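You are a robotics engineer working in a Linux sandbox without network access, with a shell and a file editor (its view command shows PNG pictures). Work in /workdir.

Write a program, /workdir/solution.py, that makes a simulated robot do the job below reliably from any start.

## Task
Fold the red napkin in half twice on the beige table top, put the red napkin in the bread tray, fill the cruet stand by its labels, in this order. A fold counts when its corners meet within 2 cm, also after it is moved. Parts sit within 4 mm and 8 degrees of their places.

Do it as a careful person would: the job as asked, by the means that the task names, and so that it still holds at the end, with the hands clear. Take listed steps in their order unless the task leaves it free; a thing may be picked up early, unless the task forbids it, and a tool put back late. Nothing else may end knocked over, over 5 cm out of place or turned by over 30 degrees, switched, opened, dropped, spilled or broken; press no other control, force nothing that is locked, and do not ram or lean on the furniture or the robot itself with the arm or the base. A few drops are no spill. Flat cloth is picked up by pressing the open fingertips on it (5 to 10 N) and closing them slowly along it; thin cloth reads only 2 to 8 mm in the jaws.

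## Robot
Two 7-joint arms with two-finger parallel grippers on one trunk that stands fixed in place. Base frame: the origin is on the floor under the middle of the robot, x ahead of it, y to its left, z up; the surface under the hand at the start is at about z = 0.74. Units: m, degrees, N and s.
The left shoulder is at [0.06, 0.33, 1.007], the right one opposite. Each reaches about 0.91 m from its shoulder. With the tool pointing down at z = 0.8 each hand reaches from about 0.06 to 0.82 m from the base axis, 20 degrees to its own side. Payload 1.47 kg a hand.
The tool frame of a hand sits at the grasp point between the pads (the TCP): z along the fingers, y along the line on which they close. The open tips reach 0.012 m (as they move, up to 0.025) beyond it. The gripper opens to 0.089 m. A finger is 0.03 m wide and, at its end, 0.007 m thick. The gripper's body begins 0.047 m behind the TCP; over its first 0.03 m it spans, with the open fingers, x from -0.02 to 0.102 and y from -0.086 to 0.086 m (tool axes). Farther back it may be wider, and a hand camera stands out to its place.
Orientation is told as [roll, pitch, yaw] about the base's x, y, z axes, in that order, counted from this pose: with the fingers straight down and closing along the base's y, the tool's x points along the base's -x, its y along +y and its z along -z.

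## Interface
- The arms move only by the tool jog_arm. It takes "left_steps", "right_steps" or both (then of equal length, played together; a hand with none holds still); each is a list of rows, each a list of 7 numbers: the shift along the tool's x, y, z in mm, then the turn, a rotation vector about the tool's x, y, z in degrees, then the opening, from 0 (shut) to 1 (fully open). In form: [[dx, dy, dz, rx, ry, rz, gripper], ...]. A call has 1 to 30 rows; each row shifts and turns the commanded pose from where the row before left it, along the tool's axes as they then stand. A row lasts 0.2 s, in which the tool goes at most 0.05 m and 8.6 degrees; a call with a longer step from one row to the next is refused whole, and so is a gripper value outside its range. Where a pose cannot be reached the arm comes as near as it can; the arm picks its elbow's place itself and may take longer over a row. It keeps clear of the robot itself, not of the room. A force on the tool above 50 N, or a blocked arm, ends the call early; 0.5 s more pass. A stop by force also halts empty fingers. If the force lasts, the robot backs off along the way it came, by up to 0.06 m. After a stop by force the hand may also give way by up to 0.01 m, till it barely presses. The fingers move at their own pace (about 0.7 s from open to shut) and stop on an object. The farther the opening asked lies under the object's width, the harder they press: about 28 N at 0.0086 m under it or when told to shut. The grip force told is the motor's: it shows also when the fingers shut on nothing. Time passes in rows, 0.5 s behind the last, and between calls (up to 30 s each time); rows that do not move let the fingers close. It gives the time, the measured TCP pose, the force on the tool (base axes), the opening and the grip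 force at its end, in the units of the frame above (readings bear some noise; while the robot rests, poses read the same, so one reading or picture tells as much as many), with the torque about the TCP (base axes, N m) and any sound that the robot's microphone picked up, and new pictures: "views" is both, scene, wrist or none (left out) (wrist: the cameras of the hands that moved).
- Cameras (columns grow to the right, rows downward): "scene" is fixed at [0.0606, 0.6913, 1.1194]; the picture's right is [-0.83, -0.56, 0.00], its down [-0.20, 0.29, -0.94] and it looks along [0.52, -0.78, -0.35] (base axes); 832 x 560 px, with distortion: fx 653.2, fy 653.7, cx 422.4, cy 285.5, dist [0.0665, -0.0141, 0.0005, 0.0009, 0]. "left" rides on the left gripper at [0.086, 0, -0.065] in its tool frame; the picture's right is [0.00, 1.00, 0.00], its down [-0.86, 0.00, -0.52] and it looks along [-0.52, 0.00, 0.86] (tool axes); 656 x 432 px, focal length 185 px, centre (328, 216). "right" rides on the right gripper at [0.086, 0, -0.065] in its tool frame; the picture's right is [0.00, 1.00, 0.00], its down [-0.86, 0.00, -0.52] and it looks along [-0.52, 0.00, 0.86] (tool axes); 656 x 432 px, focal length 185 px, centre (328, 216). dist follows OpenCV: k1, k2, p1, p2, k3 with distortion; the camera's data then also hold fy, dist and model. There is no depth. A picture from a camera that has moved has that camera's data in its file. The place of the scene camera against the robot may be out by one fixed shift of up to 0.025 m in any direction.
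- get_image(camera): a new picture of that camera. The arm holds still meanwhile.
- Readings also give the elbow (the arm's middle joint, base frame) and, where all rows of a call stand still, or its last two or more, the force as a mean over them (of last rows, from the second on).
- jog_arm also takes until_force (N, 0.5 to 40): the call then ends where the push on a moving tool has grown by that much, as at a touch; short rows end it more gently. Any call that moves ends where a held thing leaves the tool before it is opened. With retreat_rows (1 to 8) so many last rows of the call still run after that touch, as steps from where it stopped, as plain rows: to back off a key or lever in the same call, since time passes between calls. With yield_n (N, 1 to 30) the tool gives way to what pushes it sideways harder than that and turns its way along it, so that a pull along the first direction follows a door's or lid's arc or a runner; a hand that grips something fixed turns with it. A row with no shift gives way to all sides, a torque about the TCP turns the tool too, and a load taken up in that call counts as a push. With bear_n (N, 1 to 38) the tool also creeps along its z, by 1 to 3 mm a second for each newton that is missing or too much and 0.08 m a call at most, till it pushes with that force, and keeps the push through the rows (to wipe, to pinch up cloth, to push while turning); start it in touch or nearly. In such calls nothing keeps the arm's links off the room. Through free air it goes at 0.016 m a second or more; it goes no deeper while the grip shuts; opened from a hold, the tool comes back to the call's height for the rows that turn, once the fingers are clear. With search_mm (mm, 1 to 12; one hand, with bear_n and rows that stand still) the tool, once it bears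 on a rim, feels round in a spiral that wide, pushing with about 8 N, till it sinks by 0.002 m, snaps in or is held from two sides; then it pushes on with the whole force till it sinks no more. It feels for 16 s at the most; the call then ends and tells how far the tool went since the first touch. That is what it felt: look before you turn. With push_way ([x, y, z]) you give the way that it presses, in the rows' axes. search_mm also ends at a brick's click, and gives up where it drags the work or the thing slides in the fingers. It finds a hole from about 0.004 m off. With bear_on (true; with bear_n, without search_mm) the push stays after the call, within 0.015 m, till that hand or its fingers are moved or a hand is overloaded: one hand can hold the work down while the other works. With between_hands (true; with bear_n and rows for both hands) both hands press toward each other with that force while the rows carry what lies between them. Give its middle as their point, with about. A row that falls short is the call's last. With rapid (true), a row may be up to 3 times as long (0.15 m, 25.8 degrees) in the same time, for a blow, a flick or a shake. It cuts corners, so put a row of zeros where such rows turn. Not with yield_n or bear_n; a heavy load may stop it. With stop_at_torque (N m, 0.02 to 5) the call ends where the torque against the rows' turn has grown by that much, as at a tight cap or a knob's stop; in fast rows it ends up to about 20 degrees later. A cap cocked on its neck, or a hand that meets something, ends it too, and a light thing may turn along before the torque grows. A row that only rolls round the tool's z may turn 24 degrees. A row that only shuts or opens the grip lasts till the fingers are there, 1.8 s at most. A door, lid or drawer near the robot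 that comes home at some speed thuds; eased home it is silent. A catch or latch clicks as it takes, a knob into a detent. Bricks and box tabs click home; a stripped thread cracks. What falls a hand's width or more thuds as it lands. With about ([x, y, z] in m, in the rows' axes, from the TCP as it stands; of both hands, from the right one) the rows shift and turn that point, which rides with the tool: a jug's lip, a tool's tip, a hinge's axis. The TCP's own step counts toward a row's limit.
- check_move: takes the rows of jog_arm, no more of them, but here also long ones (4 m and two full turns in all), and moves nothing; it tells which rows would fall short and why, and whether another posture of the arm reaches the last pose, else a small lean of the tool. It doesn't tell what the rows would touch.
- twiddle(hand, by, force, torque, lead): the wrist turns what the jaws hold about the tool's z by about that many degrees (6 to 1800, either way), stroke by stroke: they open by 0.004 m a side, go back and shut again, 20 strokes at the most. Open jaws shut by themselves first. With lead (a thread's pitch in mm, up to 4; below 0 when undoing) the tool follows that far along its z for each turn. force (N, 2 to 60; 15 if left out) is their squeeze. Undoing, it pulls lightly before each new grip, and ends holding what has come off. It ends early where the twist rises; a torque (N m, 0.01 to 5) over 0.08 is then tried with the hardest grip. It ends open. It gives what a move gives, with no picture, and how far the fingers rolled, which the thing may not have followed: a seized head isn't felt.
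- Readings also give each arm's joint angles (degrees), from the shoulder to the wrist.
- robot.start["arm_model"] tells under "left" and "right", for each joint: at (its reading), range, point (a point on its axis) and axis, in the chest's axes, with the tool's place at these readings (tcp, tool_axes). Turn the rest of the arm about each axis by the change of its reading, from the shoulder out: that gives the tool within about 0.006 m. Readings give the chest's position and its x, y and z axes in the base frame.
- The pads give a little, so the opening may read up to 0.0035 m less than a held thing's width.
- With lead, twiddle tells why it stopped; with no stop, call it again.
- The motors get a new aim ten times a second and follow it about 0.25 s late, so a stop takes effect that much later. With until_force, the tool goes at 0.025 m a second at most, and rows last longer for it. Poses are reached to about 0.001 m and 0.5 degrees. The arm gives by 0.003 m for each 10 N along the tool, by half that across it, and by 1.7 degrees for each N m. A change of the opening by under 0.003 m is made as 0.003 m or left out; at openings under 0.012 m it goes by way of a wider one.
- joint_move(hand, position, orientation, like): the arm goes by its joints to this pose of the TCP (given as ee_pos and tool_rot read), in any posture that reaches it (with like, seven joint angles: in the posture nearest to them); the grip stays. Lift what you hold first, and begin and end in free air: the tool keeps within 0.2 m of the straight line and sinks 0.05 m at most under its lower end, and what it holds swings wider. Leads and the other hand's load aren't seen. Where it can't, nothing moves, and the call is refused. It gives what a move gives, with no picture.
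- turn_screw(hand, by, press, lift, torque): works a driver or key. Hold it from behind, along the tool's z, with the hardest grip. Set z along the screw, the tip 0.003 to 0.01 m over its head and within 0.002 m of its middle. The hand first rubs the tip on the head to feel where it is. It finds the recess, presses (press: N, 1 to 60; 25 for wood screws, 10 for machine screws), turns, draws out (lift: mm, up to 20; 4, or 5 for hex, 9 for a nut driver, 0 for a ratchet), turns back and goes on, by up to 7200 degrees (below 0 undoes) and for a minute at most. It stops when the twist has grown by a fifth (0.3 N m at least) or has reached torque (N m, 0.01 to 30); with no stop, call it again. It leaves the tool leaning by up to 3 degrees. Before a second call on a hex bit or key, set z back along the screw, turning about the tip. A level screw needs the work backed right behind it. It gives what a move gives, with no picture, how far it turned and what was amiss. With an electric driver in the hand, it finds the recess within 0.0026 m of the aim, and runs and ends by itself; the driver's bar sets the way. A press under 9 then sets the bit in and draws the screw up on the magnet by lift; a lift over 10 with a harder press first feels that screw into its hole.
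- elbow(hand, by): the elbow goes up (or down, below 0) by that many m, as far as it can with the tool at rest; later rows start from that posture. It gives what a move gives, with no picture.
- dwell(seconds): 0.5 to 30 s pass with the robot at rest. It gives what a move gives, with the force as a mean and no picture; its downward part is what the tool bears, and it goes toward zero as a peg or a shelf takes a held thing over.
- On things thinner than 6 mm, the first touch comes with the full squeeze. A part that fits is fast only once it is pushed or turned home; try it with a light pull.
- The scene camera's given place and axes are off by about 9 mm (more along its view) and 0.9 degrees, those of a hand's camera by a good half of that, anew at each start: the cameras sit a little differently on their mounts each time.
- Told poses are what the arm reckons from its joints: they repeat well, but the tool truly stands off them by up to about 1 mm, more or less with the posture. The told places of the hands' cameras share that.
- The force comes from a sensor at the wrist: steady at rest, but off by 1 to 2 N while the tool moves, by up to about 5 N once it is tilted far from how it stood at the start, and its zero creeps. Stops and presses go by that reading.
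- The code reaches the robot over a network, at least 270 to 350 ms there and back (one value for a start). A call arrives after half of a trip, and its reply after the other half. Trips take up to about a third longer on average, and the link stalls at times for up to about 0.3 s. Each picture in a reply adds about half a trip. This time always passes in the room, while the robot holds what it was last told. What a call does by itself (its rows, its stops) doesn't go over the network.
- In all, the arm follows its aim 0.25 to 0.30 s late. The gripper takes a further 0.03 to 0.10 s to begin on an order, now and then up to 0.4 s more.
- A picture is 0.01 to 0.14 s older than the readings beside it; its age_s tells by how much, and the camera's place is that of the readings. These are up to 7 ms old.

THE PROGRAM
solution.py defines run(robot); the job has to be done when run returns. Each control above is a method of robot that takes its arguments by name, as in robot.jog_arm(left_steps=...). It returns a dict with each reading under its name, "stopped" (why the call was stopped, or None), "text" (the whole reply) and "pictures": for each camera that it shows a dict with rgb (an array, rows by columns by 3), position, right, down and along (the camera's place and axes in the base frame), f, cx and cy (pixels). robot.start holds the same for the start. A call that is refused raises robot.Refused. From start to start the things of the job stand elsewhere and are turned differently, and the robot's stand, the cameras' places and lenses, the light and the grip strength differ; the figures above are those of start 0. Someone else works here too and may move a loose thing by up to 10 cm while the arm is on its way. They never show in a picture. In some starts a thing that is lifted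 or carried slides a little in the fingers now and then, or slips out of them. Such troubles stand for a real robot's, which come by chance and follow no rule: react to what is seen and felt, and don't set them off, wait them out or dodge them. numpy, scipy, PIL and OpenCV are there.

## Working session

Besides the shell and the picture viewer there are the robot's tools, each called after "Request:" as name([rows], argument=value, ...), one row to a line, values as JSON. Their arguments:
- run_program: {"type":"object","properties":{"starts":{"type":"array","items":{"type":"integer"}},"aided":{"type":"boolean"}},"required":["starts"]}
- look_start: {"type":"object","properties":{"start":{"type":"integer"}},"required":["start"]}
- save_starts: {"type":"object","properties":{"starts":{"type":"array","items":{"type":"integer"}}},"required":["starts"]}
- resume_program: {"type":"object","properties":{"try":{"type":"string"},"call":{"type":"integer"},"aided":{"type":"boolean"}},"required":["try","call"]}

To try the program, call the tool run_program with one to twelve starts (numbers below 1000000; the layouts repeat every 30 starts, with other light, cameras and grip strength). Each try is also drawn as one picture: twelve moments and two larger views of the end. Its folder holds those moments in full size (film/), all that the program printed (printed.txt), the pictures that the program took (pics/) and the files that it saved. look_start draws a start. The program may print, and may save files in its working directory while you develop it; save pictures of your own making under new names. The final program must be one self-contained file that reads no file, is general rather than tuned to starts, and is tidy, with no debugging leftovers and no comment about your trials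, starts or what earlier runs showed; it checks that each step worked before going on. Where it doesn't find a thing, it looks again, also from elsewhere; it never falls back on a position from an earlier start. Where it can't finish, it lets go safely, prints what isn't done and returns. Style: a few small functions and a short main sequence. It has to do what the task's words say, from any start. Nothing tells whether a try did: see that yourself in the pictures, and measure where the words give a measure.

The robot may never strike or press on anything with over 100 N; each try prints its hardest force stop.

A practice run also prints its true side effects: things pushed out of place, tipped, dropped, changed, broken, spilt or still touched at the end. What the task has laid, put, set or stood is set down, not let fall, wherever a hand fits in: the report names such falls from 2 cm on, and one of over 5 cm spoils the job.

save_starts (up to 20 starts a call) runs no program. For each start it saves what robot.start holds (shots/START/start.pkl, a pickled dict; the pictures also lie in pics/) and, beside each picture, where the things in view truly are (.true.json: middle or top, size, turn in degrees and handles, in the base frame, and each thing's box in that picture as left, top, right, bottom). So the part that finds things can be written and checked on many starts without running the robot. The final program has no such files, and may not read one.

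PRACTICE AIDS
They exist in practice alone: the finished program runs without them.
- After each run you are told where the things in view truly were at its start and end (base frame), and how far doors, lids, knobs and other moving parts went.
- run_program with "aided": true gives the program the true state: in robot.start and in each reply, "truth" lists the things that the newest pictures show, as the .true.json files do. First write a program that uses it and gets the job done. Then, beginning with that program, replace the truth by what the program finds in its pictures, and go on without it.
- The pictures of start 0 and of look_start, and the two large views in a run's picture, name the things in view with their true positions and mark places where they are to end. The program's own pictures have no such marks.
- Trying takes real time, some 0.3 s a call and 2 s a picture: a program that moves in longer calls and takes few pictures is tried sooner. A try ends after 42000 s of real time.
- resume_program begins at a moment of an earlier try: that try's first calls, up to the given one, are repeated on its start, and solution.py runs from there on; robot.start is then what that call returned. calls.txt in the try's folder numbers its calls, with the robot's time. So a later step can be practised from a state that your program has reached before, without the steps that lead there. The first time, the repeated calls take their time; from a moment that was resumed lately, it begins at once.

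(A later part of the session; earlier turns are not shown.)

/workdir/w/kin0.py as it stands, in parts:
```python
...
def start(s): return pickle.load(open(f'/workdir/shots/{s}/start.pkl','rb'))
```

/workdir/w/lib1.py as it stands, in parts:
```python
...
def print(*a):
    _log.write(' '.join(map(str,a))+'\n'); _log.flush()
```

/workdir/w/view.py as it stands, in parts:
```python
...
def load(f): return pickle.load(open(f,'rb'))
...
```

```bash
cd /workdir; cat src/e_cruets.py src/g_main.py src/dev.py w/x9.py
```

```text
# ---------------------------------------------------------------- the scene

class Scene:
    """Where things were last seen: the stand and the tray as (x, y, turn), the cruets by their feet."""

    def __init__(self, views, table):
        self.table, self.spread = table, spread_place(table)
        for reach in (0.03, 0.12):
            self.stand, stand_fit = find_stand(views, vec(table + (0.05, 0.03), 0), (reach, reach, 8))
            if stand_fit > 0.42:
                break
        self.tray, tray_fit = find_tray(views, vec(table + (-0.19, -0.15), 0), (0.1, 0.12, 45))
        self.tray[2] = wrap(self.tray[2], 0, 90)
        self.rings = read_labels(views, self.stand)
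        self.cruets = find_cruets(views, table, self.stand, self.rings, self.tray)
        self.cloth = cloth_box(views, table)
        self.sure = stand_fit > 0.35 and tray_fit > 0.4
        log('SCENE', self.stand, round(stand_fit, 2), self.tray, round(tray_fit, 2), list(map(int, self.rings.values()))); compare(self)

    def slot(self, name):
        return slots(self.stand)[self.rings[name]]

    def waiting(self):
        """The cruets that are not in their rings."""
        return [name for name in CRUETS if name not in self.cruets or norm(self.cruets[name] - self.slot(name)) > 0.02]

    def obstacles(self, *but):
        things = {name: box(foot, (0.004, 0.004, CRUETS[name] - 0.01), rounding=0.013) for name, foot in self.cruets.items()}
        things["rings"] = box(vec(self.stand[:2], TABLE_Z), (0.022, 0.122, RING_TOP), (0, 0, self.stand[2]))
        things["plate"] = box(slots(self.stand, -0.009, 0)[2], (0.034, 0.128, 0.004), (0, 0, self.stand[2]))
        things["tray"] = tray_box(self.tray)
        return furniture(self.table) + [thing for name, thing in things.items() if name not in but]


def find_bearings(rig):
    """Calibrate both hands' cameras and find the table."""
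    first = {hand: rig.robot.start["pictures"][hand] for hand in HANDS}
    for y in (0.22, 0.3, 0.14):
        rig.travel("left", vec(0.4, y, 1.1, 90, 0, 0))
        rig.mounts["left"] = calibrate([first["left"], rig.picture("left")], rig.pose("left")[:3], rig.tool("left"))
        table, fit = find_table(rig.look("left"))
        log('TABLE', table, round(fit, 2), TRUTH.get('beige table top', {}).get('top'))
        if fit > 0.45:
            break
    else:
        raise Failed("the table is not in sight")
    rig.table = table
    rig.travel("right", vec(rig.table + (-0.07, 0), 1.0, -90, 0, 0))
    rig.mounts["right"] = calibrate([first["right"], rig.picture("right")], rig.pose("right")[:3], rig.tool("right"))


def survey(rig):
    """Look the table over with both hands, and again from elsewhere if something is not found."""
    views = []
    rig.robot.tag = f'survey{rig.robot.calls}'
    for x, stations in ((-0.07, [(0.25, 0), (0.12, -0.1), (0, -0.19)]), (-0.17, [(0.05, -0.15), (0.25, 0.03)])):
        for station in stations:
            poses = {hand: arm.in_reach(vec(rig.table + (x, y), 1.0, 90 * arm.sign, 0, 0))
                     for (hand, arm), y in zip(rig.arms.items(), station)}
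            if not views:
                rig.travel_both(poses)
            rig.move({hand: dict(to=poses[hand], opening=OPEN) for hand in HANDS})
            views += [rig.look(hand).balance(rig.table) for hand in HANDS]
        scene = Scene(views, rig.table)
        if scene.sure and len(scene.cruets) == len(CRUETS):
            break
    if not scene.sure:
        raise Failed("the cruet stand or the bread tray is not in sight")
    return scene


# ---------------------------------------------------------------- moving cruets

GRIP_HEIGHT, LOOK_Z, TRAVEL_Z, WIDE, LOOSE = 0.047, 0.87, 0.93, 0.046, 0.040
Carry = namedtuple("Carry", "merit name hand tilt posture pick_spin place_spin")


def hold_pose(foot, spin, tilt):
    """Hand poses that hold an upright cruet with its foot at this point."""
    spin = np.asarray(spin)[..., None]
    pose = np.concatenate([foot + 0 * spin, spin, tilt * heading(spin[..., 0])], -1)
    pose[..., :3] += GRIP_HEIGHT * UP - 0.008 * tool_axes(pose)[..., 2]
    return pose


def holds_at(arm, foot, tilt, opening, boxes):
    """Spins for holding a cruet there, and by spin and elbow swing their merits and the postures above."""
    offsets, swings = np.arange(-135, 136, 15), [0] if arm.sign > 0 else [0, -20, -40]
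    spins, (offset, swing) = bearing(foot[:2] - arm.shoulder[:2]) + offsets, grid(offsets, swings).T
    poses = hold_pose(foot, spins.repeat(len(swings)), tilt)
    (low, low_ok), (high, high_ok) = (arm.inverse(poses + rise * np.eye(6)[2], swing) for rise in (0, TRAVEL_Z - poses[0, 2]))
    room = arm.clearance(np.linspace(low, high, 4).reshape(-1, 7), opening, boxes).reshape(4, -1).min(0)
    merit = np.minimum(room, 0.015) - 1e-4 * abs(tilt) - 1e-5 * np.abs(offset) - 3e-5 * np.abs(swing)
    return spins, np.where(low_ok & high_ok, merit, -1).reshape(len(spins), -1), high.reshape(len(spins), -1, 7)


def plan_carry(rig, scene, name, source, target):
    """The roomiest way for one hand to take a cruet from source to target."""
    plans, boxes = [Carry(-1, name, *[None] * 5)], scene.obstacles(name, "rings", "plate")
    for (hand, arm), tilt in itertools.product(rig.arms.items(), (0, 15, 28, 40)):
        if norm(np.array([source, target])[:, :2] - arm.shoulder[:2]).max() < 0.73 + 0.004 * tilt and max(plan.merit for plan in plans) < 0.014 - 1e-4 * tilt:
            pick_spins, pick, postures = holds_at(arm, source, tilt, WIDE, boxes)
            place_spins, place, _ = holds_at(arm, target, tilt, LOOSE, boxes)
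            turn = np.abs(pick_spins[:, None] - place_spins)[..., None]
            merits = (0.9 * np.minimum(pick[:, None], place) + 0.1 * np.maximum(pick[:, None], place)
                      - 1e-5 * turn - 5e-4 * np.maximum(turn * tilt / 40 - 70, 0))
            i, j, swing = np.unravel_index(merits.argmax(), merits.shape)
            plans.append(Carry(merits.max(), name, hand, tilt, postures[i, swing], pick_spins[i], place_spins[j]))
    return max(plans, key=lambda plan: plan.merit)


def plan_parking(rig, scene, name, near, suits):
    """A plan and a target for moving a cruet to a free place that suits, as near to a point as may be."""
    spots = at_height(scene.table + grid(np.arange(-0.335, 0.09, 0.02), np.arange(-0.32, 0.33, 0.02)), TABLE_Z)
    spots = spots[suits(spots)]
    liking = np.minimum(distance_to(spots + 0.015 * UP, scene.obstacles(name) + scene.cloth), 0.055) - 0.04 * norm(spots - near)
    options = []
    while len(options) < 6 and not any(plan.merit > 0.005 for plan, _ in options):
        spot = spots[liking.argmax()]
        options.append((plan_carry(rig, scene, name, scene.cruets[name], spot), spot))
        liking[norm(spots - spot) < 0.05] = -1
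    return max(options, key=lambda option: option[0].merit)


def low_way(arm, scene, plan, source, target, spins):
    """Hand poses that carry a cruet from source to target, round or just over what stands between."""
    share, lifts = np.linspace(0, 1, 14)[:, None], vec(0.016, 0.042, 0.055, 0.085, 0.115)
    bends = at_height(grid(*[np.arange(-0.6, 0.61, 0.15)] * 2), 0)[:, None]
    tracks = source + share * (target - source) + share * (1 - share) * bends
    feet = tracks + lifts[:, None, None, None] * UP
    poses = hold_pose(feet, np.linspace(*spins, 14) + 0 * feet[..., 0], plan.tilt)
    boxes = scene.obstacles(plan.name) + scene.cloth
    room = np.minimum(room_for(*hand_balls(poses[..., :3], tool_axes(poses), 0.032), boxes),
                      room_for(feet[..., None, :] + np.outer((0.01, 0.04), UP), 0.019, boxes))
    level = maximum_filter1d(np.argmax((room > 0.006) | (lifts == lifts[-1])[:, None, None], 0), 3)
    off_table = (np.abs(tracks - vec(scene.table, TABLE_Z)) > (0.35, 0.34, 1)).any((1, 2))
    cost = (norm(np.diff(tracks, axis=1)) * (0.02 + lifts[level[:, 1:]])).sum(1) + off_table
    ways = [poses[level[k], k, range(14)] for k in np.argsort(cost)[:20]] + [poses[-1, len(bends) // 2]]
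    for way in ways:
        joints, reached = arm.inverse(way, plan.posture[2])
        if reached.all() and arm.clearance(joints, 0.032, furniture(scene.table)).min() > 0:
            break
    log('  way', (way[:, 2] - TABLE_Z - GRIP_HEIGHT).round(2))
    return way


def holding(rig, hand):
    return 0.026 < rig.width(hand) < 0.036


def pick_up(rig, scene, plan):
    """Take a close look at a cruet and grip it; returns its foot, or None if it is not there."""
    hand, foot = plan.hand, scene.cruets[plan.name]
    rig.go_to(hand, plan.posture)
    rig.move({hand: dict(to=hold_pose(foot, plan.pick_spin, plan.tilt), z=LOOK_Z, opening=OPEN)})
    rig.robot.tag = plan.name + '-low'
    view = rig.look(hand)
    place, fit = search(lambda places: cap_fit(view, at_height(places, foot[2]), CRUETS[plan.name]),
                        foot[:2], (0.01, 0.01), vec(0.002, 0.002))
    log('  low', round(fit, 2), err(plan.name, place))
    if fit < 0.7:
        return None
    foot = at_height(place, foot[2])
    pose = hold_pose(foot, plan.pick_spin, plan.tilt)
    if (rig.move({hand: [dict(to=pose[:2], opening=WIDE, rows=2), dict(z=foot[2] + CRUETS[plan.name] + 0.02, rows=2)]})
            or rig.move({hand: dict(to=pose)}, until_force=4)):
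        return None
    rig.move({hand: dict(opening=0)})
    return foot if holding(rig, hand) else None


def set_down(rig, hand, pose, in_ring):
    """Lower the held cruet until it stands; where it lands on the ring's rim, lift it and try again close by."""
    if rig.pose(hand)[2] > pose[2] + 0.055:
        rig.move({hand: dict(to=pose, by=(0, 0, 0.05))}, step=0.02)
    for shift in [vec(0, 0), *0.0025 * heading(np.arange(0, 360, 60)), *0.0045 * heading(np.arange(0, 360, 45))]:
        rig.move({hand: [dict(to=pose[:2] + shift), dict(z=pose[2] - 0.008)]}, until_force=3, step=0.004)
        gap = rig.pose(hand)[2] - pose[2]
        log('  down dz', shift, round(gap, 4), rig.width(hand))
        if not (in_ring and holding(rig, hand) and 0.0145 < gap < 0.0215):
            break
        rig.move({hand: dict(by=(0, 0, 0.006))})
    return holding(rig, hand) and gap < (0.0145 if in_ring else 0.04)


def look_at_stand(rig, scene, hand):
    """Find the stand anew from close by, with the hand that is to fill it."""
    rig.travel(hand, vec(scene.stand[:2] + (-0.1, 0.04 * rig.arms[hand].sign), 0.9, 0, 12, 0))
    rig.robot.tag = 'stand'
    stand, fit = find_stand([rig.look(hand)], scene.stand, (0.015, 0.015, 6))
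    log('  stand', stand, round(fit, 2), err('stand', stand[:2] - 0.009 * heading(stand[2])))
    seated = [name for name in CRUETS if name not in scene.waiting()]
    scene.stand = stand
    scene.cruets.update({name: scene.slot(name) for name in seated})
    return fit > 0.3


def move_cruet(rig, scene, plan, spot=None):
    """Carry a cruet to a spot on the table, or else into its ring; tells whether it stands there now."""
    log('MOVE', plan.name, plan.hand, plan.tilt, round(plan.merit, 3), 'spins', round(plan.pick_spin), round(plan.place_spin), spot, 't', rig.reading['time'])
    hand, done = plan.hand, False
    rig.rest(other_hand(hand))
    if spot is None and not look_at_stand(rig, scene, hand):
        return False
    target = scene.slot(plan.name) if spot is None else spot
    if (source := pick_up(rig, scene, plan)) is not None:
        way = low_way(rig.arms[hand], scene, plan, source, target, (plan.pick_spin, plan.place_spin))
        if not rig.move({hand: [dict(to=pose) for pose in way]}, step=0.03):
            done = set_down(rig, hand, hold_pose(target, plan.place_spin, plan.tilt), spot is None)
        if not done and holding(rig, hand):
            put_back(rig, scene, plan, source)
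    rig.move({hand: dict(opening=max(LOOSE, rig.width(hand)))})
    rig.move({hand: [dict(z=LOOK_Z + 0.01, rows=4), dict(z=TRAVEL_Z, opening=OPEN)]})
    scene.cruets[plan.name] = target
    peek(rig, plan.name + '-done', hand); log('  END', done, err(plan.name, target))
    return done


def put_back(rig, scene, plan, source):
    """Return the held cruet to where it came from."""
    pose = hold_pose(source, plan.pick_spin, plan.tilt)
    log('  PUT BACK')
    here = rig.pose(plan.hand)
    way = hold_pose(np.linspace(at_height(here, TABLE_Z), source, 8) + 0.12 * UP, np.linspace(here[3], pose[3], 8), plan.tilt)
    rig.move({plan.hand: [dict(to=stop) for stop in way]}, step=0.03)
    set_down(rig, plan.hand, pose, source[2] > TABLE_Z + 0.002)


def out_of_the_way(scene, name, feet):
    """Whether a cruet there leaves room for working the napkin."""
    zone = box(vec(scene.table + (-0.17, 0.16), TABLE_Z), (0.2, 0.2, 1))
    return distance_to(feet, [zone]) > (0.03 if CRUETS[name] == SHORT else 0.08)


def make_room(rig, scene):
    """Set aside the cruets that stand where the napkin is to be folded."""
    for _ in range(8):
        options = [plan_parking(rig, scene, name, foot, lambda spots: out_of_the_way(scene, name, spots + (-0.003, 0.025, 0)))
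                   for name, foot in scene.cruets.items() if not out_of_the_way(scene, name, foot)]
        plan, spot = max(options, key=lambda option: option[0].merit, default=(None, None))
        if plan is None or plan.merit < -0.004:
            break
        if not move_cruet(rig, scene, plan, spot):
            scene = survey(rig)
    return scene


def next_carry(rig, scene, relayed):
    """The next cruet to move, the short ones first; one that no hand can bring to its ring goes to a spot in front."""
    options, front = [], vec(scene.stand[:2] - (0.15, 0), TABLE_Z)
    for name in sorted((name for name in scene.waiting() if name in scene.cruets), key=CRUETS.get):
        options.append((plan_carry(rig, scene, name, scene.cruets[name], scene.slot(name)), None))
        if options[-1][0].merit < 0 and name not in relayed:
            options.append(plan_parking(rig, scene, name, front, lambda spots: spots[:, 0] < scene.stand[0] - 0.08))
        if options[-1][0].merit > 0:
            break
    plan, spot = max(options, key=lambda option: option[0].merit, default=(None, None))
    if plan is None or plan.merit < -0.025:
        raise Failed("out of sight or reach: " + ", ".join(scene.waiting()))
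    return plan, spot


def fill_stand(rig):
    """Put each cruet in the ring with its label, and check the stand with a last survey."""
    scene, relayed, setbacks = survey(rig), [], 0
    while scene.waiting():
        if setbacks > 6:
            raise Failed("not in the stand: " + ", ".join(scene.waiting()))
        plan, spot = next_carry(rig, scene, relayed)
        done = move_cruet(rig, scene, plan, spot)
        if done and spot is not None:
            relayed.append(plan.name)
        if not done or not scene.waiting():
            scene, setbacks = survey(rig), setbacks + 1


# ---------------------------------------------------------------- the job

CORNER_GAP, PATIENCE = 0.016, 1500


def slack(rig):
    """By what factor the checks on a fold are eased: a little as time goes on, and wholly once patience runs out."""
    return np.interp(rig.reading["time"], (0.5 * PATIENCE, PATIENCE, PATIENCE + 1), (1, 1.3, 20))


def fold_twice(rig, scene, facing):
    """Fold the napkin, and open it again, until its corners meet; returns it and the ways that its open sides face."""
    while rig.reading["time"] < 1.5 * PATIENCE:
        facing = hem_way = first_fold(rig, scene, spread(rig, scene, facing))
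        if hem_way is not None and (held := pinch_middle(rig, scene, hem_way, slack(rig))):
            fold, facing = second_fold(rig, scene, *held)
            ways = np.array([facing, left_of(facing) * np.sign(left_of(facing) @ hem_way)])
            rig.move({hand: dict(z=0.95) for hand in HANDS})
            rig.rest("right")
            napkin, gap = even_out(rig, scene, fold + SIDE / 4 * facing, ways, TABLE_Z, CORNER_GAP)
            if gap < CORNER_GAP * slack(rig):
                return napkin, ways
            gather(rig, scene.spread)
    raise Failed("the napkin's corners do not meet")


def fold_into_tray(rig, scene):
    """Fold the napkin and lay it in the tray; it is taken out and folded anew if its corners part on the way."""
    facing = None
    gather(rig, scene.spread)
    while True:
        napkin, ways = fold_twice(rig, scene, facing)
        laid = put_in_tray(rig, scene, napkin, ways[0])
        ways = ways @ turned((scene.tray[2] + 90 - bearing(ways[0])) * UP)[:2, :2].T
        facing = None if laid else ways[0]
        if not laid:
            gather(rig, scene.spread)
        elif (gap := even_out(rig, scene, scene.tray[:2], ways, TABLE_Z + 0.004, CORNER_GAP)[1]) < CORNER_GAP * slack(rig):
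            return gap
        else:
            take_out(rig, scene, ways)


def take_out(rig, scene, ways):
    """Lift the napkin out of the tray by its top layer, so that it falls open."""
    pose = vec(scene.tray[:2] + 0.04 * ways.sum(0), PINCH_Z + 0.012, scene.tray[2], 0, 0)
    draw_out(rig, scene, rig.arms["left"].in_reach(pose), 0.33)


def stand_clear(rig):
    """Set down whatever the hands hold, open them and raise them."""
    for hand in HANDS:
        if rig.opening[hand] == 0:
            rig.move({hand: dict(z=PINCH_Z + 0.005)}, until_force=3)
        if rig.pose(hand)[2] < 1 or rig.opening[hand] == 0:
            rig.move({hand: [dict(opening=max(LOOSE, rig.width(hand)), rows=4), dict(z=1.0)]})


def run(robot):
    rig, left = Rig(robot), ["fold the napkin and put it in the tray", "fill the cruet stand"]
    try:
        find_bearings(rig)
        gap = fold_into_tray(rig, make_room(rig, survey(rig)))
        if gap > 0.02:
            print(f"Not done well: the napkin's corners seem to lie {100 * gap:.1f} cm apart.")
        left.pop(0)
        rig.move({"left": dict(z=1.0)})
        fill_stand(rig)
    except (Failed, robot.Refused) as reason:
        print(f"Not done: {'; '.join(left)} ({reason}).")
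    stand_clear(rig)


# ================================================================ DEV
import os, re, pickle, time, traceback
np.set_printoptions(precision=3, suppress=True, linewidth=170)
START = int(re.findall(r'start(\d+)', os.getcwd())[-1]) if 'start' in os.getcwd() else -1
TRUTH = {}
_log = open('log.txt', 'a') if START >= 0 else None
_t0 = time.time()
def log(*a):
    if _log: _log.write(' '.join(map(str, a)) + '\n'); _log.flush()
class Spy:
    def __init__(s, robot):
        s.r = robot; s.start = robot.start; s.Refused = robot.Refused; s.n = 0; s.calls = 0; s.last = robot.start; s.tag = ''; s.take(robot.start); s.rig = None
    def take(s, o):
        tr = o.get('truth')
        if tr:
            for t in (tr['things'] if isinstance(tr, dict) else tr): TRUTH[t['name']] = t
        if 'left_ee_pos' in o: s.last = o
    def __getattr__(s, name):
        def f(**kw):
            s.calls += 1
            try: o = getattr(s.r, name)(**kw)
            except s.Refused as e:
                log('REFUSED', name, str(e)[:200]); raise
            s.take(o)
            if o.get('stopped'): log(f'  #{s.calls} t{o.get("time")} STOP', o['stopped'][:90])
            if name != 'get_image':
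                m = re.findall(r'(?:sound|heard|thud|click)[^\n]*', o.get('text', ''))
                if m: log(f'  #{s.calls} SOUND', m)
            for h, p in (o.get('pictures') or {}).items():
                pickle.dump(dict(pic=p, truth=dict(TRUTH), last={k: v for k, v in s.last.items() if k not in ('pictures', 'arm_model')},
                                 shift=s.rig.mounts.get(h) if s.rig else None), open(f'shot_{s.calls:03d}_{h}_{s.tag}.pkl', 'wb'))
            return o
        return f
def say(rig, hand, tag=''):
    o = rig.reading
    log(f"#{rig.robot.calls} t{o['time']} wall{time.time()-_t0:.0f} {tag} {hand}", rig.pose(hand), 'q', rig.joints(hand).round(), 'F', o[hand + '_wrist_force'], 'w', o[hand + '_grip_width'])
def devrig(robot):
    spy = Spy(robot); rig = Rig(spy); spy.rig = rig; return rig
def nap(tag=''):
    n = TRUTH.get('red napkin')
    if n:
        c = np.array(n['own_corners']); d = np.sort([norm(a - b) for a, b in itertools.combinations(c, 2)])
        log('  NAP', tag, n['own_corners'], 'top', n['top_z'], 'mm', (1000 * d).round().astype(int))
def peek(rig, tag, *cams):
    rig.robot.tag = tag
    for c in cams: rig.picture(c)
    for h in HANDS: say(rig, h, tag)
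    if cams: nap(tag)
ROUNDS = 20
TRY = int(re.findall(r'runs/(\d+)', os.getcwd())[-1]) if 'runs' in os.getcwd() else 0
NM = dict(salt='salt cellar', pepper='pepper pot', oil='oil cruet', vinegar='vinegar cruet', herbs='herb shaker')
def err(n, p):
    t = TRUTH.get(NM.get(n, 'cruet stand'))
    return f"err {((vec(p)[:2] - t['centre'][:2]) * 1000).round(1)} tilt {t['tilt']} z {t['foot_top_z']}" if t else ''
def compare(sc):
    if TRUTH: log('  cmp', ' '.join(f"{n}:{1000 * norm(sc.cruets[n][:2] - TRUTH[NM[n]]['centre'][:2]):.0f}" if n in sc.cruets else n + ':MISSING' for n in NM if NM[n] in TRUTH), [n for n in NM if TRUTH.get(NM[n], {}).get('tilt', 0) > 10])
VAR = {}; WALL = 1e9; LAB = [0, 1, 2, 3]; WAYS = [np.eye(2)]; CNT = dict(r=0)
_look = look_at_napkin
def look_at_napkin(rig, middle):
    tag = str(CNT['r']); CNT['r'] += 1
    rig.robot.tag = 'look' + tag; n = _look(rig, middle)
    log('ROUND', tag, 'call', rig.robot.calls, 'area', round(n.area, 3), side_lengths(n.corners()), n.missing(), 't', rig.reading['time'], 'wall', round(time.time() - _t0)); nap()
    if time.time() - _t0 > WALL and not .46 < n.area < .54: raise Failed('wall cap')
    return n
_fc = free_corners
def free_corners(rig, place, way):
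    r = _fc(rig, place, way)
    if 'red napkin' in TRUTH and abs(way[1]) > .7:
        c = np.array(TRUTH['red napkin']['own_corners']); o = np.argsort(c[:, 2]); T, B = (sorted(p, key=lambda i: c[i, 0]) for p in (o[2:], o[:2]))
        LAB[:] = [T[1], B[1], B[0], T[0]]; log('LAB', list(map(int, LAB)))
    return r
def state(tag, ways=None, *more):
    if 'red napkin' not in TRUTH: return
    if ways is not None: WAYS[0] = ways
    c = np.array(TRUTH['red napkin']['own_corners'])[LAB]
    log('ST', tag, round(1000 * norm(c[:, None] - c).max()), repr((c @ np.block([[WAYS[0].T, np.zeros((2, 1))], [0, 0, 1]]) * 1000).round().tolist()), *more)
CAP=6600; KIND='mid' if START%100%4==3 else 'drape'
def spread_mm(): c=np.array(TRUTH['red napkin']['own_corners']); return 1000*norm(c[:,None]-c).max()
def f1_mm(): c=np.array(TRUTH['red napkin']['own_corners'])[LAB]; return 1000*max(norm(c[0]-c[1]),norm(c[2]-c[3]))
def timecap(extra=0):
    if time.time()-_t0>CAP+extra: raise Failed('wall cap')
def cycle(rig,sc,facing):
    CNT['c']=CNT.get('c',0)+1; napkin=spread(rig,sc,facing); timecap(-400)
    HEM_MARGINS.update(dict(left=.006,right=.011) if KIND=='mid' else dict(left=0,right=0)); VAR['shift']=.004*(KIND=='mid'); VAR['fold']=1
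    hem=first_fold(rig,sc,napkin)
    if hem is None: return None
    gap=hem_gap(rig,hem); log('F1',KIND,round(1000*gap),round(f1_mm()))
    if f1_mm()>26: return hem
    VAR['shift']=0; VAR['fold']=2; VAR['rise']=(.001,.002,.0003)[(START+CNT['c'])%3]; log('F2 start',VAR)
    if KIND=='mid':
        held=pinch_middle(rig,sc,hem,1.1)
        if not held: return hem
        fold,op=second_mid(rig,sc,*held); middle=fold+.08*op
    else:
        op=second_fold(rig,sc); middle=quarter_place(sc.table)
        if op is None: return hem
    ways=np.array([op,left_of(op)*np.sign(left_of(op)@hem)])
    rig.move({h:dict(z=.92) for h in HANDS}); rig.rest('right')
    napkin,gap=even_out(rig,sc,middle,ways,TABLE_Z,.016); log('F2',KIND,round(1000*gap),round(spread_mm())); timecap()
    if spread_mm()>60: gather(rig,sc.spread); return op
    WAYS[0]=ways=ways@turned((sc.tray[2]+90-bearing(ways[0]))*UP)[:2,:2].T
    if not put_in_tray(rig,sc,napkin,op): gather(rig,sc.spread); return ways[0]
    napkin,gap=even_out(rig,sc,sc.tray[:2],ways,TABLE_Z+.004,.016); log('TRAY',KIND,round(1000*gap),round(spread_mm()),'t',rig.reading['time']); timecap(-1500)
    take_out(rig,sc,ways)
def run(robot):
    global WALL
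    rig=devrig(robot); spy=rig.robot; WALL=CAP-700
    try:
        spy.tag='cal'; find_bearings(rig)
        sc=make_room(rig,survey(rig)); log('ROOM t',rig.reading['time']); gather(rig,sc.spread); facing=None
        for j in range(9): facing=cycle(rig,sc,facing)
    except Exception: log(traceback.format_exc())
```

```bash
cd /workdir; cat w/i1.py; python3 w/i1.py 035 | cut -c1-330; python3 - <<'E'
import pickle
s=pickle.load(open([p for p in __import__('glob').glob('shots/*/start.pkl')][0],'rb'))
print(s['arm_model']['left']['range'])
E
```

```text
import sys,glob,re
for r in sorted(sum((glob.glob('runs/'+p) for p in sys.argv[1:]),[])):
    out=[]
    for l in open(r+'/log.txt'):
        m=re.match(r'ROUND (\S+) call \d+ area ([\d.]+) \[(.*?)\] \[(.*?)\]',l)
        if m:
            a=float(m.group(2)); mis=[round(1000*float(x)) for x in m.group(4).split()]; sl=min(float(x) for x in m.group(3).split())
            if m.group(1)=='0' and out: out.append('|')
            if m.group(1)[0]!='F': out.append(('s' if m.group(1)[-1]=='s' else '')+str(round(100*a))+('(%s)'%','.join(str(x) if x>8 else '' for x in mis) if a>.85 else ''))
        if l.startswith('targets'): out.append('F')
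    print(r[5:8],r[-3:],' '.join(out))
[[-175.0, 175.0], [-116.0, 118.0], [-175.0, 175.0], [-3.0, 181.0], [-175.0, 175.0], [-95.0, 178.0], [-175.0, 175.0]]
```

```bash
cd /workdir; tail -32 runs/035_start772/log.txt | cut -c1-220; cat w/n9.py w/ed.py w/q1.py
```

```text
#230 t521.8 wall1304 swept left [  0.634   0.335   0.767 122.679   1.656  -3.69 ] q [  7.  35. -10. 104.  14.  40. 111.] F [-0.6, -2.2, 14.7] w 0.0037
#230 t521.8 wall1304 swept right [  0.688   0.222   0.767 -56.797  20.529  23.58 ] q [39. 84.  6. 27. -0. 38. 95.] F [1.7, 0.7, 10.1] w 0.0015
  NAP swept [[0.733, 0.24, 0.747], [0.462, 0.089, 0.751], [0.459, 0.086, 0.742], [0.726, 0.239, 0.741]] top 0.767 mm [  9  10 304 308 310 314]
ROUND 12 call 235 area 0.465 [0.299 0.146 0.295 0.157] [0.004 0.004 0.016 0.006] t 530.7 wall 1328
  NAP  [[0.726, 0.224, 0.745], [0.462, 0.09, 0.751], [0.458, 0.086, 0.743], [0.721, 0.223, 0.741]] top 0.764 mm [  6  10 291 296 297 301]
  ASTRIDE ('left', np.float64(-0.5), [2.5, -0.5, 8.8], 0.0041) ('right', np.float64(0.2), [6.0, 3.5, 12.5], 0.0107)
#240 t540.4 wall1364 swept left [  0.626   0.318   0.766 120.835  -4.236  -7.317] q [  6.  37.  -8. 100.  16.  49. 109.] F [2.1, -0.5, 9.0] w 0.0041
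#240 t540.4 wall1364 swept right [  0.678   0.213   0.763 -58.783  16.379  21.157] q [39. 83.  5. 27.  2. 44. 96.] F [5.7, 3.7, 12.5] w 0.0107
  NAP swept [[0.731, 0.248, 0.747], [0.475, 0.094, 0.751], [0.471, 0.09, 0.742], [0.714, 0.227, 0.741]] top 0.768 mm [ 11  28 274 279 299 304]
  #241 t542.9 STOP stopped in row 3 (right hand): the held thing left the tool; the commanded pose is now the
#242 t542.9 wall1377 hang left [  0.62    0.318   0.875 120.757  -1.47   -5.534] q [  9.  24. -11. 101.  12.  58. 113.] F [0.7, -0.8, -0.1] w 0.0041
#242 t542.9 wall1377 hang right [  0.672   0.211   0.862 -59.242  16.293  21.23 ] q [39. 67.  4. 40.  2. 47. 98.] F [-0.2, -0.6, 0.0] w 0.0
  NAP hang [[0.673, 0.32, 0.782], [0.505, 0.121, 0.751], [0.502, 0.117, 0.742], [0.669, 0.318, 0.775]] top 0.875 mm [  8  10 257 262 263 268]
  taut 0.1124 0.1212 0.1218
Traceback (most recent call last):
  File "solution.py", line 1787, in run
    for j in range(9): facing=cycle(rig,sc,facing)
                              ~~~~~^^^^^^^^^^^^^^^
  File "solution.py", line 1771, in cycle
    op=second_fold(rig,sc); middle=quarter_place(sc.table)
  File "solution.py", line 1421, in second_fold
    return fold_over(rig, scene, holds, line, way, quarter_place(scene.table) + SIDE / 4 * way, SIDE / 2 - 0.008, END_DEPTH - 0.006)
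  File "solution.py", line 1364, in fold_over
    targets = free_corners(rig, edge - 0.14 * way, way)
  File "solution.py", line 1660, in free_corners
    r = _fc(rig, place, way)
  File "solution.py", line 1328, in free_corners
    napkin = Napkin([rig.look(hand)], place)
  File "solution.py", line 611, in __init__
    raise Failed("the napkin is not in sight")
<run_path>.Failed: the napkin is not in sight

# dry run of the cloth steps with a kinematic stand-in
__name__='x'; exec(open('w/n6.py').read())
def log(*a): pass
peek=nap=say=log; START=0; TRUTH={}; _t0=time.time(); ROUNDS=1
class Fake(Rig):
    calls=0
    def __init__(s,st):
        s.arms={h:Arm(st,h) for h in HANDS}; s.opening=dict.fromkeys(HANDS,OPEN); s.p={}; s.scene=None; s.bad=[]; s.robot=s; s.w=.05; s.reading=__import__('collections').defaultdict(int)
    def pose(s,h): return s.p[h].copy()
    def rest(s,h): s.p[h]=vec(.141,-.283,1.3,-60,0,0)
    def width(s,h): return s.w
    def travel(s,h,p): s.p[h]=p
    def joints(s,h): return np.zeros(7)
    def look(s,h): return None
    picture=look
    def move(s,ways,step=.04,**o):
        ways={h:w if isinstance(w,list) else [w] for h,w in ways.items()}
        for pts in itertools.zip_longest(*ways.values(),fillvalue={}):
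            a=dict(s.p)
            if 'opening' in pts[0]: s.w=max(pts[0]['opening'],.004)
            for h,p in zip(ways,pts): s.p[h]=waypoint(vec(s.p[h],0),p)[:6]
            for f in (.5,1):
                P={h:a[h]+f*(s.p[h]-a[h]) for h in HANDS}
                for h in ways:
                    arm=s.arms[h]; q,ok=arm.inverse(P[h][None],0); c=arm.clearance(q,.04,furniture(s.scene.table))[0]
                    e=norm(arm.forward(q)[0][0]-P[h][:3]); c2=room_for(*hand_balls(P[h][:3],tool_axes(P[h]),min(s.w,.088)),s.scene.obstacles())
                    if (not ok[0] and (e>.004 or q[0,3]<22)) or c<0 or c2<0: s.bad.append((h[0],(P[h]-vec(s.scene.table,0,0,0,0)).round(2).tolist(),'q',q[0,[3,5,6]].round().tolist(),'e%.0f c%.0f %.0f'%(1e3*e,1e3*c,1e3*c2)))
                    if P[h][2]<.772 and f==1 and o.get('bear_n') and abs(tool_axes(P[h])[2,1])>.08: s.bad.append((h[0],'unlevel',P[h].round(2).tolist()))
                (l,r),(rr,_)=(hand_balls(P[h][:3],tool_axes(P[h]),.04) for h in HANDS); g=(norm(l[:,None]-rr)-r[:,None]-r).min()
                if g<.02: s.bad.append(('gap',round(float(g),3),P['left'].round(2).tolist(),P['right'].round(2).tolist()))
Real=Napkin
class Shape(Napkin):
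    def __init__(s,c,a,b,turn):
        k=c+np.array([(-a,-b),(a,-b),(a,b),(-a,b),(-a,-b)])/2@np.array([heading(turn),heading(turn+90)])
        s.outline=np.concatenate([np.linspace(p,q,int(norm(p-q)/.002),endpoint=False) for p,q in zip(k,k[1:])]); s.area=a*b/SIDE**2
if len(sys.argv)>2: pass
exec(open('w/mid.py').read())
def state(*a): pass
def Napkin(*a): return AFTER
def free_corners(rig,place,way):
    u=rig.p['left'][:2]-rig.p['right'][:2]; h=.161 if norm(u)>.2 else .08; u=unit(u)
    return np.array([place+.14*way+h*u,place+.14*way-h*u])
def overhang(*a): return 0
def lopsided(*a): return vec(.004,.002)
def open_corner(v,n,ways,z): return n.outline.mean(0)+.078*ways.sum(0)-np.array([(0,0),(0,0),SHORT_BY.pop() if SHORT_BY else (0,0)])@ways
VAR={}
def find_tray(v,m,r): return m,1
seen=set()
for s in eval(sys.argv[1]):
    th=L[s]; st=load(f'shots/{s}/start.pkl'); rig=Fake(st); rig.sc=sc=rig.scene=mk(th); rig.out=[]; T=sc.table; sc.spread=spread_place(T); SHORT_BY=[]
    make_room(rig,sc)
    def home(): rig.p=lookouts(rig,spread_place(T))
    def rep(t):
        if rig.bad: print('  ',t,len(rig.bad),*rig.bad[0], '...',*(rig.bad[-1] if len(rig.bad)>1 else ()))
        rig.bad=[]
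    def trim(): rig.bad=[b for b in rig.bad if b[1]!='unlevel' and (b[0]=='gap' or int(b[-1].split()[1][1:])<0 or int(b[-1].split()[0][1:])>4)]
    def lev(): rig.bad=[b for b in rig.bad if b[1]!='unlevel']
    AFTER=sq=Shape(spread_place(T),.322,.322,0)
    home(); hem=first_fold(rig,sc,sq); hem_gap(rig,hem); print(s,T,(sc.tray[:2]-T).round(2),'LR'[int(hem[1]<0)]); rep('F1')
    half=Shape(hem_place(T,hem)-.08*hem,.325,.16,FOLD_LINE); look_at_napkin=lambda *a: half
    home(); op=second_fold(rig,sc); lev(); print('    op',op.round(1)); rep('F2')
    AFTER=Shape(quarter_place(T),.15,.155,FOLD_LINE); ways=np.array([op,left_of(op)*np.sign(left_of(op)@hem)]); rig.move({h:dict(z=.92) for h in HANDS}); rig.rest('right')
    SHORT_BY=[(.03,0),(0,.03)]; n,g=even_out(rig,sc,quarter_place(T),ways,TABLE_Z,.016); lev(); rep('nudge'); g>.01 and print('   no room to nudge')
    way=heading(sc.tray[2]-90); ways=ways@turned((sc.tray[2]+90-bearing(ways[0]))*UP)[:2,:2].T
    AFTER=Shape(sc.tray[:2]-.25*way,.155,.15,sc.tray[2]); _w=Fake.width; Fake.width=lambda s,h:.008; put_in_tray(rig,sc,n,op); Fake.width=_w; trim(); rep('in')
    AFTER=Shape(sc.tray[:2],.155,.15,sc.tray[2]); SHORT_BY=[(.03,0),(0,.03)]; n,g=even_out(rig,sc,sc.tray[:2],ways,TABLE_Z+.004,.016); trim(); rep('nudgeT'); g>.01 and print('   no room to nudge in tray')
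def sub(f,a,b,n=1):
    f='/workdir/src/'+f; s=open(f).read(); assert a in s,(f,a); open(f,'w').write(s.replace(a,b,n))
def cut(f,a,b,new=''):
    f='/workdir/src/'+f; s=open(f).read(); i=s.index(a); j=s.index(b,i) if b else len(s); open(f,'w').write(s[:i]+new+s[j:])
exec(open('w/dv.py').read())
import sys
ims=[];lab=[]
crop=[int(x) for x in sys.argv[3].split(',')] if sys.argv[3]!='-' else None
for pat in sys.argv[4:]:
  for f in sorted(glob.glob('runs/'+pat)):
    im=pickle.load(open(f,'rb'))['pic']['rgb'][...,::-1]; ims.append(im); lab.append(f.split('start')[1].replace('shot_','')[:-4])
sheet(ims,'w/a.jpg',int(sys.argv[1]),float(sys.argv[2]),crop=crop,labels=lab)
```

```bash
cd /workdir; python3 w/i1.py '035_*' | cut -c1-420; grep -n "SCENE\|ROOM\|MOVE\|cruet " runs/035_start772/log.txt | cut -c1-150 | head -20; cat w/j5.py
```

```text
035 750 18 30 26 49 66 66 84 90(9,9,13,) 98(22,,,) 98(18,9,,) 99(20,,,) 99(22,,,) 98(18,,,) 92(,23,,) 92(,12,,) 90(,,,) 95(,16,,) 97(,,,) 96(,9,,) 96(,,,) 88(,,,) 89(,,10,) 93(,,,) 99(10,,,) F 48 39 48 42 47 42 42 45 54 55 54 39 69 90(,,,) 98(,,,) F 49 F 27 38 25 29 62 75 94(,19,27,) 97(,,,) F F 100(,11,,) 98(,,,) 100(,,,) 100(,,,) F 51 F
035 751 21 38 66 102(,,,15) 102(,,,10) 103(9,,,) 102(,,,) F 52 96(,,9,) 96(,,,) 98(,,,) 92(,,,) 95(,,,) 96(,,,) 104(,,,) F 52 52 49 43 87(,,,23) 94(,,9,) 97(,,,) 98(,,,) 96(,,,) 103(,,,) F 52 36 39 60 67 100(,,17,) 100(,,,) F 49 49 96(,,17,) 95(,,,) 98(15,12,,) 100(9,13,,) 96(,,,) 94(,,,) 103(,,,) F 53 53 52 52 83 101(,,,) F 52 51 51 55 35 39 39 22 32 65 101(,19,,11) 101(,15,,) 100(,16,,14) 102(,16,,) 103(,23,,) 102(
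035 752 22 35 60 60 67 79 96(,,,) F 52 F F 35 55 55 77 65 91(,21,,18) 88(13,10,10,) 89(9,10,14,9) 97(,,25,) 95(,,18,) 95(,,18,) 96(,,9,) 97(16,,10,) 103(,,11,) F 52 F 32 79 84 104(,12,,9) F 52 50 F 26 68 98(13,,,) 97(,,,) F 48 F F 47 101(,,,) F 49 F
035 754 18 55 102(,,,) F 51 F 38 51 51 72 72 90(11,10,,) 95(,,,) 102(,,,) F F 96(,10,25,) 97(,,25,) 98(,,28,) 99(,,24,9) 102(,,,27) 103(,9,,27) 93(,28,,) 94(,23,,) 93(,22,,) 96(,,,) 102(,,,) F 52 F 29 40 44 89(21,,12,) 91(22,9,,) 95(,,,) 101(,,10,) 100(,,,) 95(13,,,) 104(,,,14) 103(,,,15) 102(,,,) F 52 F 32 58 75 82 84 91(18,,,) 91(,10,,) 98(,,13,) 101(14,,16,) 98(13,,10,) 100(9,,,) F 51 F
035 759 31 24 74 97(,,36,) 93(,,22,) 102(,,,25) 35 37 48 67 86(,10,12,) 88(,,,) 98(11,25,,9) 99(,35,,) 92(,,,) 88(,,,) 97(13,,,) 100(,,,) F 53 38 77 95(,11,31,) 98(,,25,) 93(,11,9,) 94(,,,) 92(,,,) 76 86(15,,,) 88(,,,) 96(,23,,10) 103(,16,,) 104(,18,,9) 103(,18,,) 102(,,,) F F 101(,18,11,) 101(,,,) 99(,,,) F 52 51 51 51 23 22 29 35 75 97(,15,10,) 97(,,,) 100(,,,) F 46 52 56 83 99(,,,) 101(,,,) F 52 52 52 51 76 100(,,
035 761 21 66 102(,12,,) F 51 F F 54 93(,,,) 94(,,,) 103(,13,,) 105(,,,) F 54 F 26 49 92(,,33,) 91(,,21,) 103(,,,9) F 54 F F 43 85(,11,,) 95(,,,) 91(,,,) 96(,,,) 96(,,,) 97(,,,) 104(,,,) F 50 F 40 76 87(16,19,,24) 87(,9,,29) 101(,,,) 104(,,,) F 53 52 51 50 40 53 33 41 51 69 85(,,24,16) 80 95(,11,,26) 97(,,,32) 103(10,,,18) 102(,,,19) 96(,,,13) 83 96(,,,) 97(,9,,) 95(,13,,) 95(,,,) 104(,,,13) 92(,,,) 103(,,,) F 53 F
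035 762 22 38 38 58 96(,,,) 102(,,,) F 50 F F 50 89(,,,12) 89(,,,12) 101(,10,,) F 51 F
035 763 21 38 72 102(,,,) F 52 30 54 69 96(,,,) 95(,,,) 94(,,,) 85(,18,,) 86(,21,,) 88(,,15,19) 88(,,,17) 83 91(13,,25,12) 91(,,25,9) 86(9,,12,22) 94(,10,,26) 92(,,,) 103(,9,,11) 103(,,,12) 103(12,,,) 103(14,,,) 104(12,,,) F 53 52 51 51 58 67 98(,25,13,) 98(,,9,) F F 98(,,,) F 52 101(,,,) F F 98(,,,) 100(,,,) 101(,,,) F 51 48 49 50 45 56 56 50 93(20,26,10,) 93(20,27,9,) 89(18,13,,) 90(,17,,) 101(,18,,11) 103(,,,) F 5
035 764 23 42 49 99(,,,) F 51 F 31 59 97(13,,,21) 97(9,,,21) 101(,,,19) 100(12,,,) 100(9,,,) F 51 F 32 30 34 28 44 88(,,26,20) 88(,9,11,17) 95(,,,) 98(,,,) 92(,,,) 98(,11,15,) 100(,,12,) F F 98(,,,) 100(,18,,) 100(,,,) 94(,,,) 89(,,,) 93(29,,,) 101(12,,,) 101(,,,) F 52 F 34 31 42 25 60 86(19,25,11,) 94(,45,9,) 99(,,9,) 100(,,12,) 95(,,,) 101(11,10,11,) 101(,,9,) F 52 F
035 765 21 41 90(14,17,,) 92(,19,,) 98(,,,) F 48 34 46 45 46 46 52 45 49 50 59 36 67 84 100(,17,16,10) 101(,,,) F 51 F F 34 48 26 56 96(13,14,12,) 99(,,12,) F 51 F 33 26 45 37 36 72 96(,,12,) 101(,,9,) F 52 F
035 772 22 22 22 57 79 103(,,,) F 52 F F 46 102(10,10,,) 102(,,,) F 52 50 46
035 773 18 61 89(,,,) 102(,,,9) F 51 F 41 63 97(,,,10) F 51 F 29 27 46 20 37 37 37 89(,19,,15) 98(,11,,) 99(,,,9) 101(,11,,) F 50 F F 49 51 49 49 50 46 57 63 38 34 48 98(,11,11,) 100(,,,) F 52 F 40 36 43 46 87(29,21,16,) 91(19,15,,) 100(,9,,) 100(,,,) F 51 F
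2:  cruet vinegar [ 0.672 -0.024  0.74 ] 1.69
3:  cruet oil [ 0.644 -0.1    0.74 ] 1.63
4:  cruet pepper [0.644 0.084 0.74 ] 1.58
5:  cruet salt [ 0.716 -0.152  0.74 ] 1.44
6:  cruet herbs [0.684 0.36  0.74 ] 1.42
7:SCENE [0.771 0.131 0.025] 0.57 [ 0.468 -0.025 -0.3  ] 0.68 [0, 1, 2, 3, 4]
9:MOVE herbs left 15 0.013 spins 3 3 [0.775 0.366 0.74 ] t 27.8
18:MOVE pepper right 15 0.012 spins 35 22 [ 0.755 -0.054  0.74 ] t 59.5
27:ROOM t 86.1
exec(open('w/dv.py').read())
import sys
from multiprocessing import Pool
def one(d):
    out=[]
    fs=sorted(glob.glob(d+'/shot_*look*')); tags=sorted({int(f.split('look')[1][:-4]) for f in fs})
    for t in tags:
        D=[pickle.load(open(f,'rb')) for f in fs if f.endswith(f'look{t}.pkl')][:2]
        if len(D)<2 or 'red napkin' not in D[-1]['truth']: continue
        c=np.array(D[-1]['truth']['red napkin']['own_corners'])
        if side_lengths(c[:,:2]).min()<.27: out.append((t,None)); continue
        V=[]
        for x,h in zip(D,HANDS):
            o=x['last']; tool=Rotation.from_euler('xyz',o[h+'_tool_rot'],degrees=True).as_matrix()@DOWN
            V.append(View(x['pic'],x['shift']).hide_fingers(vec(o[h+'_ee_pos']),tool,o[h+'_grip_width']))
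        n=Napkin(V,c.mean(0)[:2]); sq=n.square(); k=norm(c[:,None,:2]-sq).argmin(1)
        inn=((sq[k]-c[:,:2])*unit(sq[k]-sq.mean(0))).sum(1)
        out.append((t,dict(inn=inn,miss=n.missing()[k],k=k,flat=n.is_flat(),area=n.area,outline=n.outline,c=c,sq=sq)))
    return d,out
R=dict(Pool(2).map(one,sorted(glob.glob(f'runs/{sys.argv[1]}_*'))))
pickle.dump(R,open(f'w/flat{sys.argv[1]}.pkl','wb'))
for d,out in R.items():
    print(d[-3:],' '.join('.' if r is None else '['+' '.join('%d/%d'%(1000*a,1000*b)+'rfln'[k].upper()*0+str(k).translate(str.maketrans('0123','abcd')) if a>.009 or b>.007 else '-' for a,b,k in zip(r['inn'],r['miss'],r['k']))+']'+'*'*int(r['flat']) for t,r in out))
```

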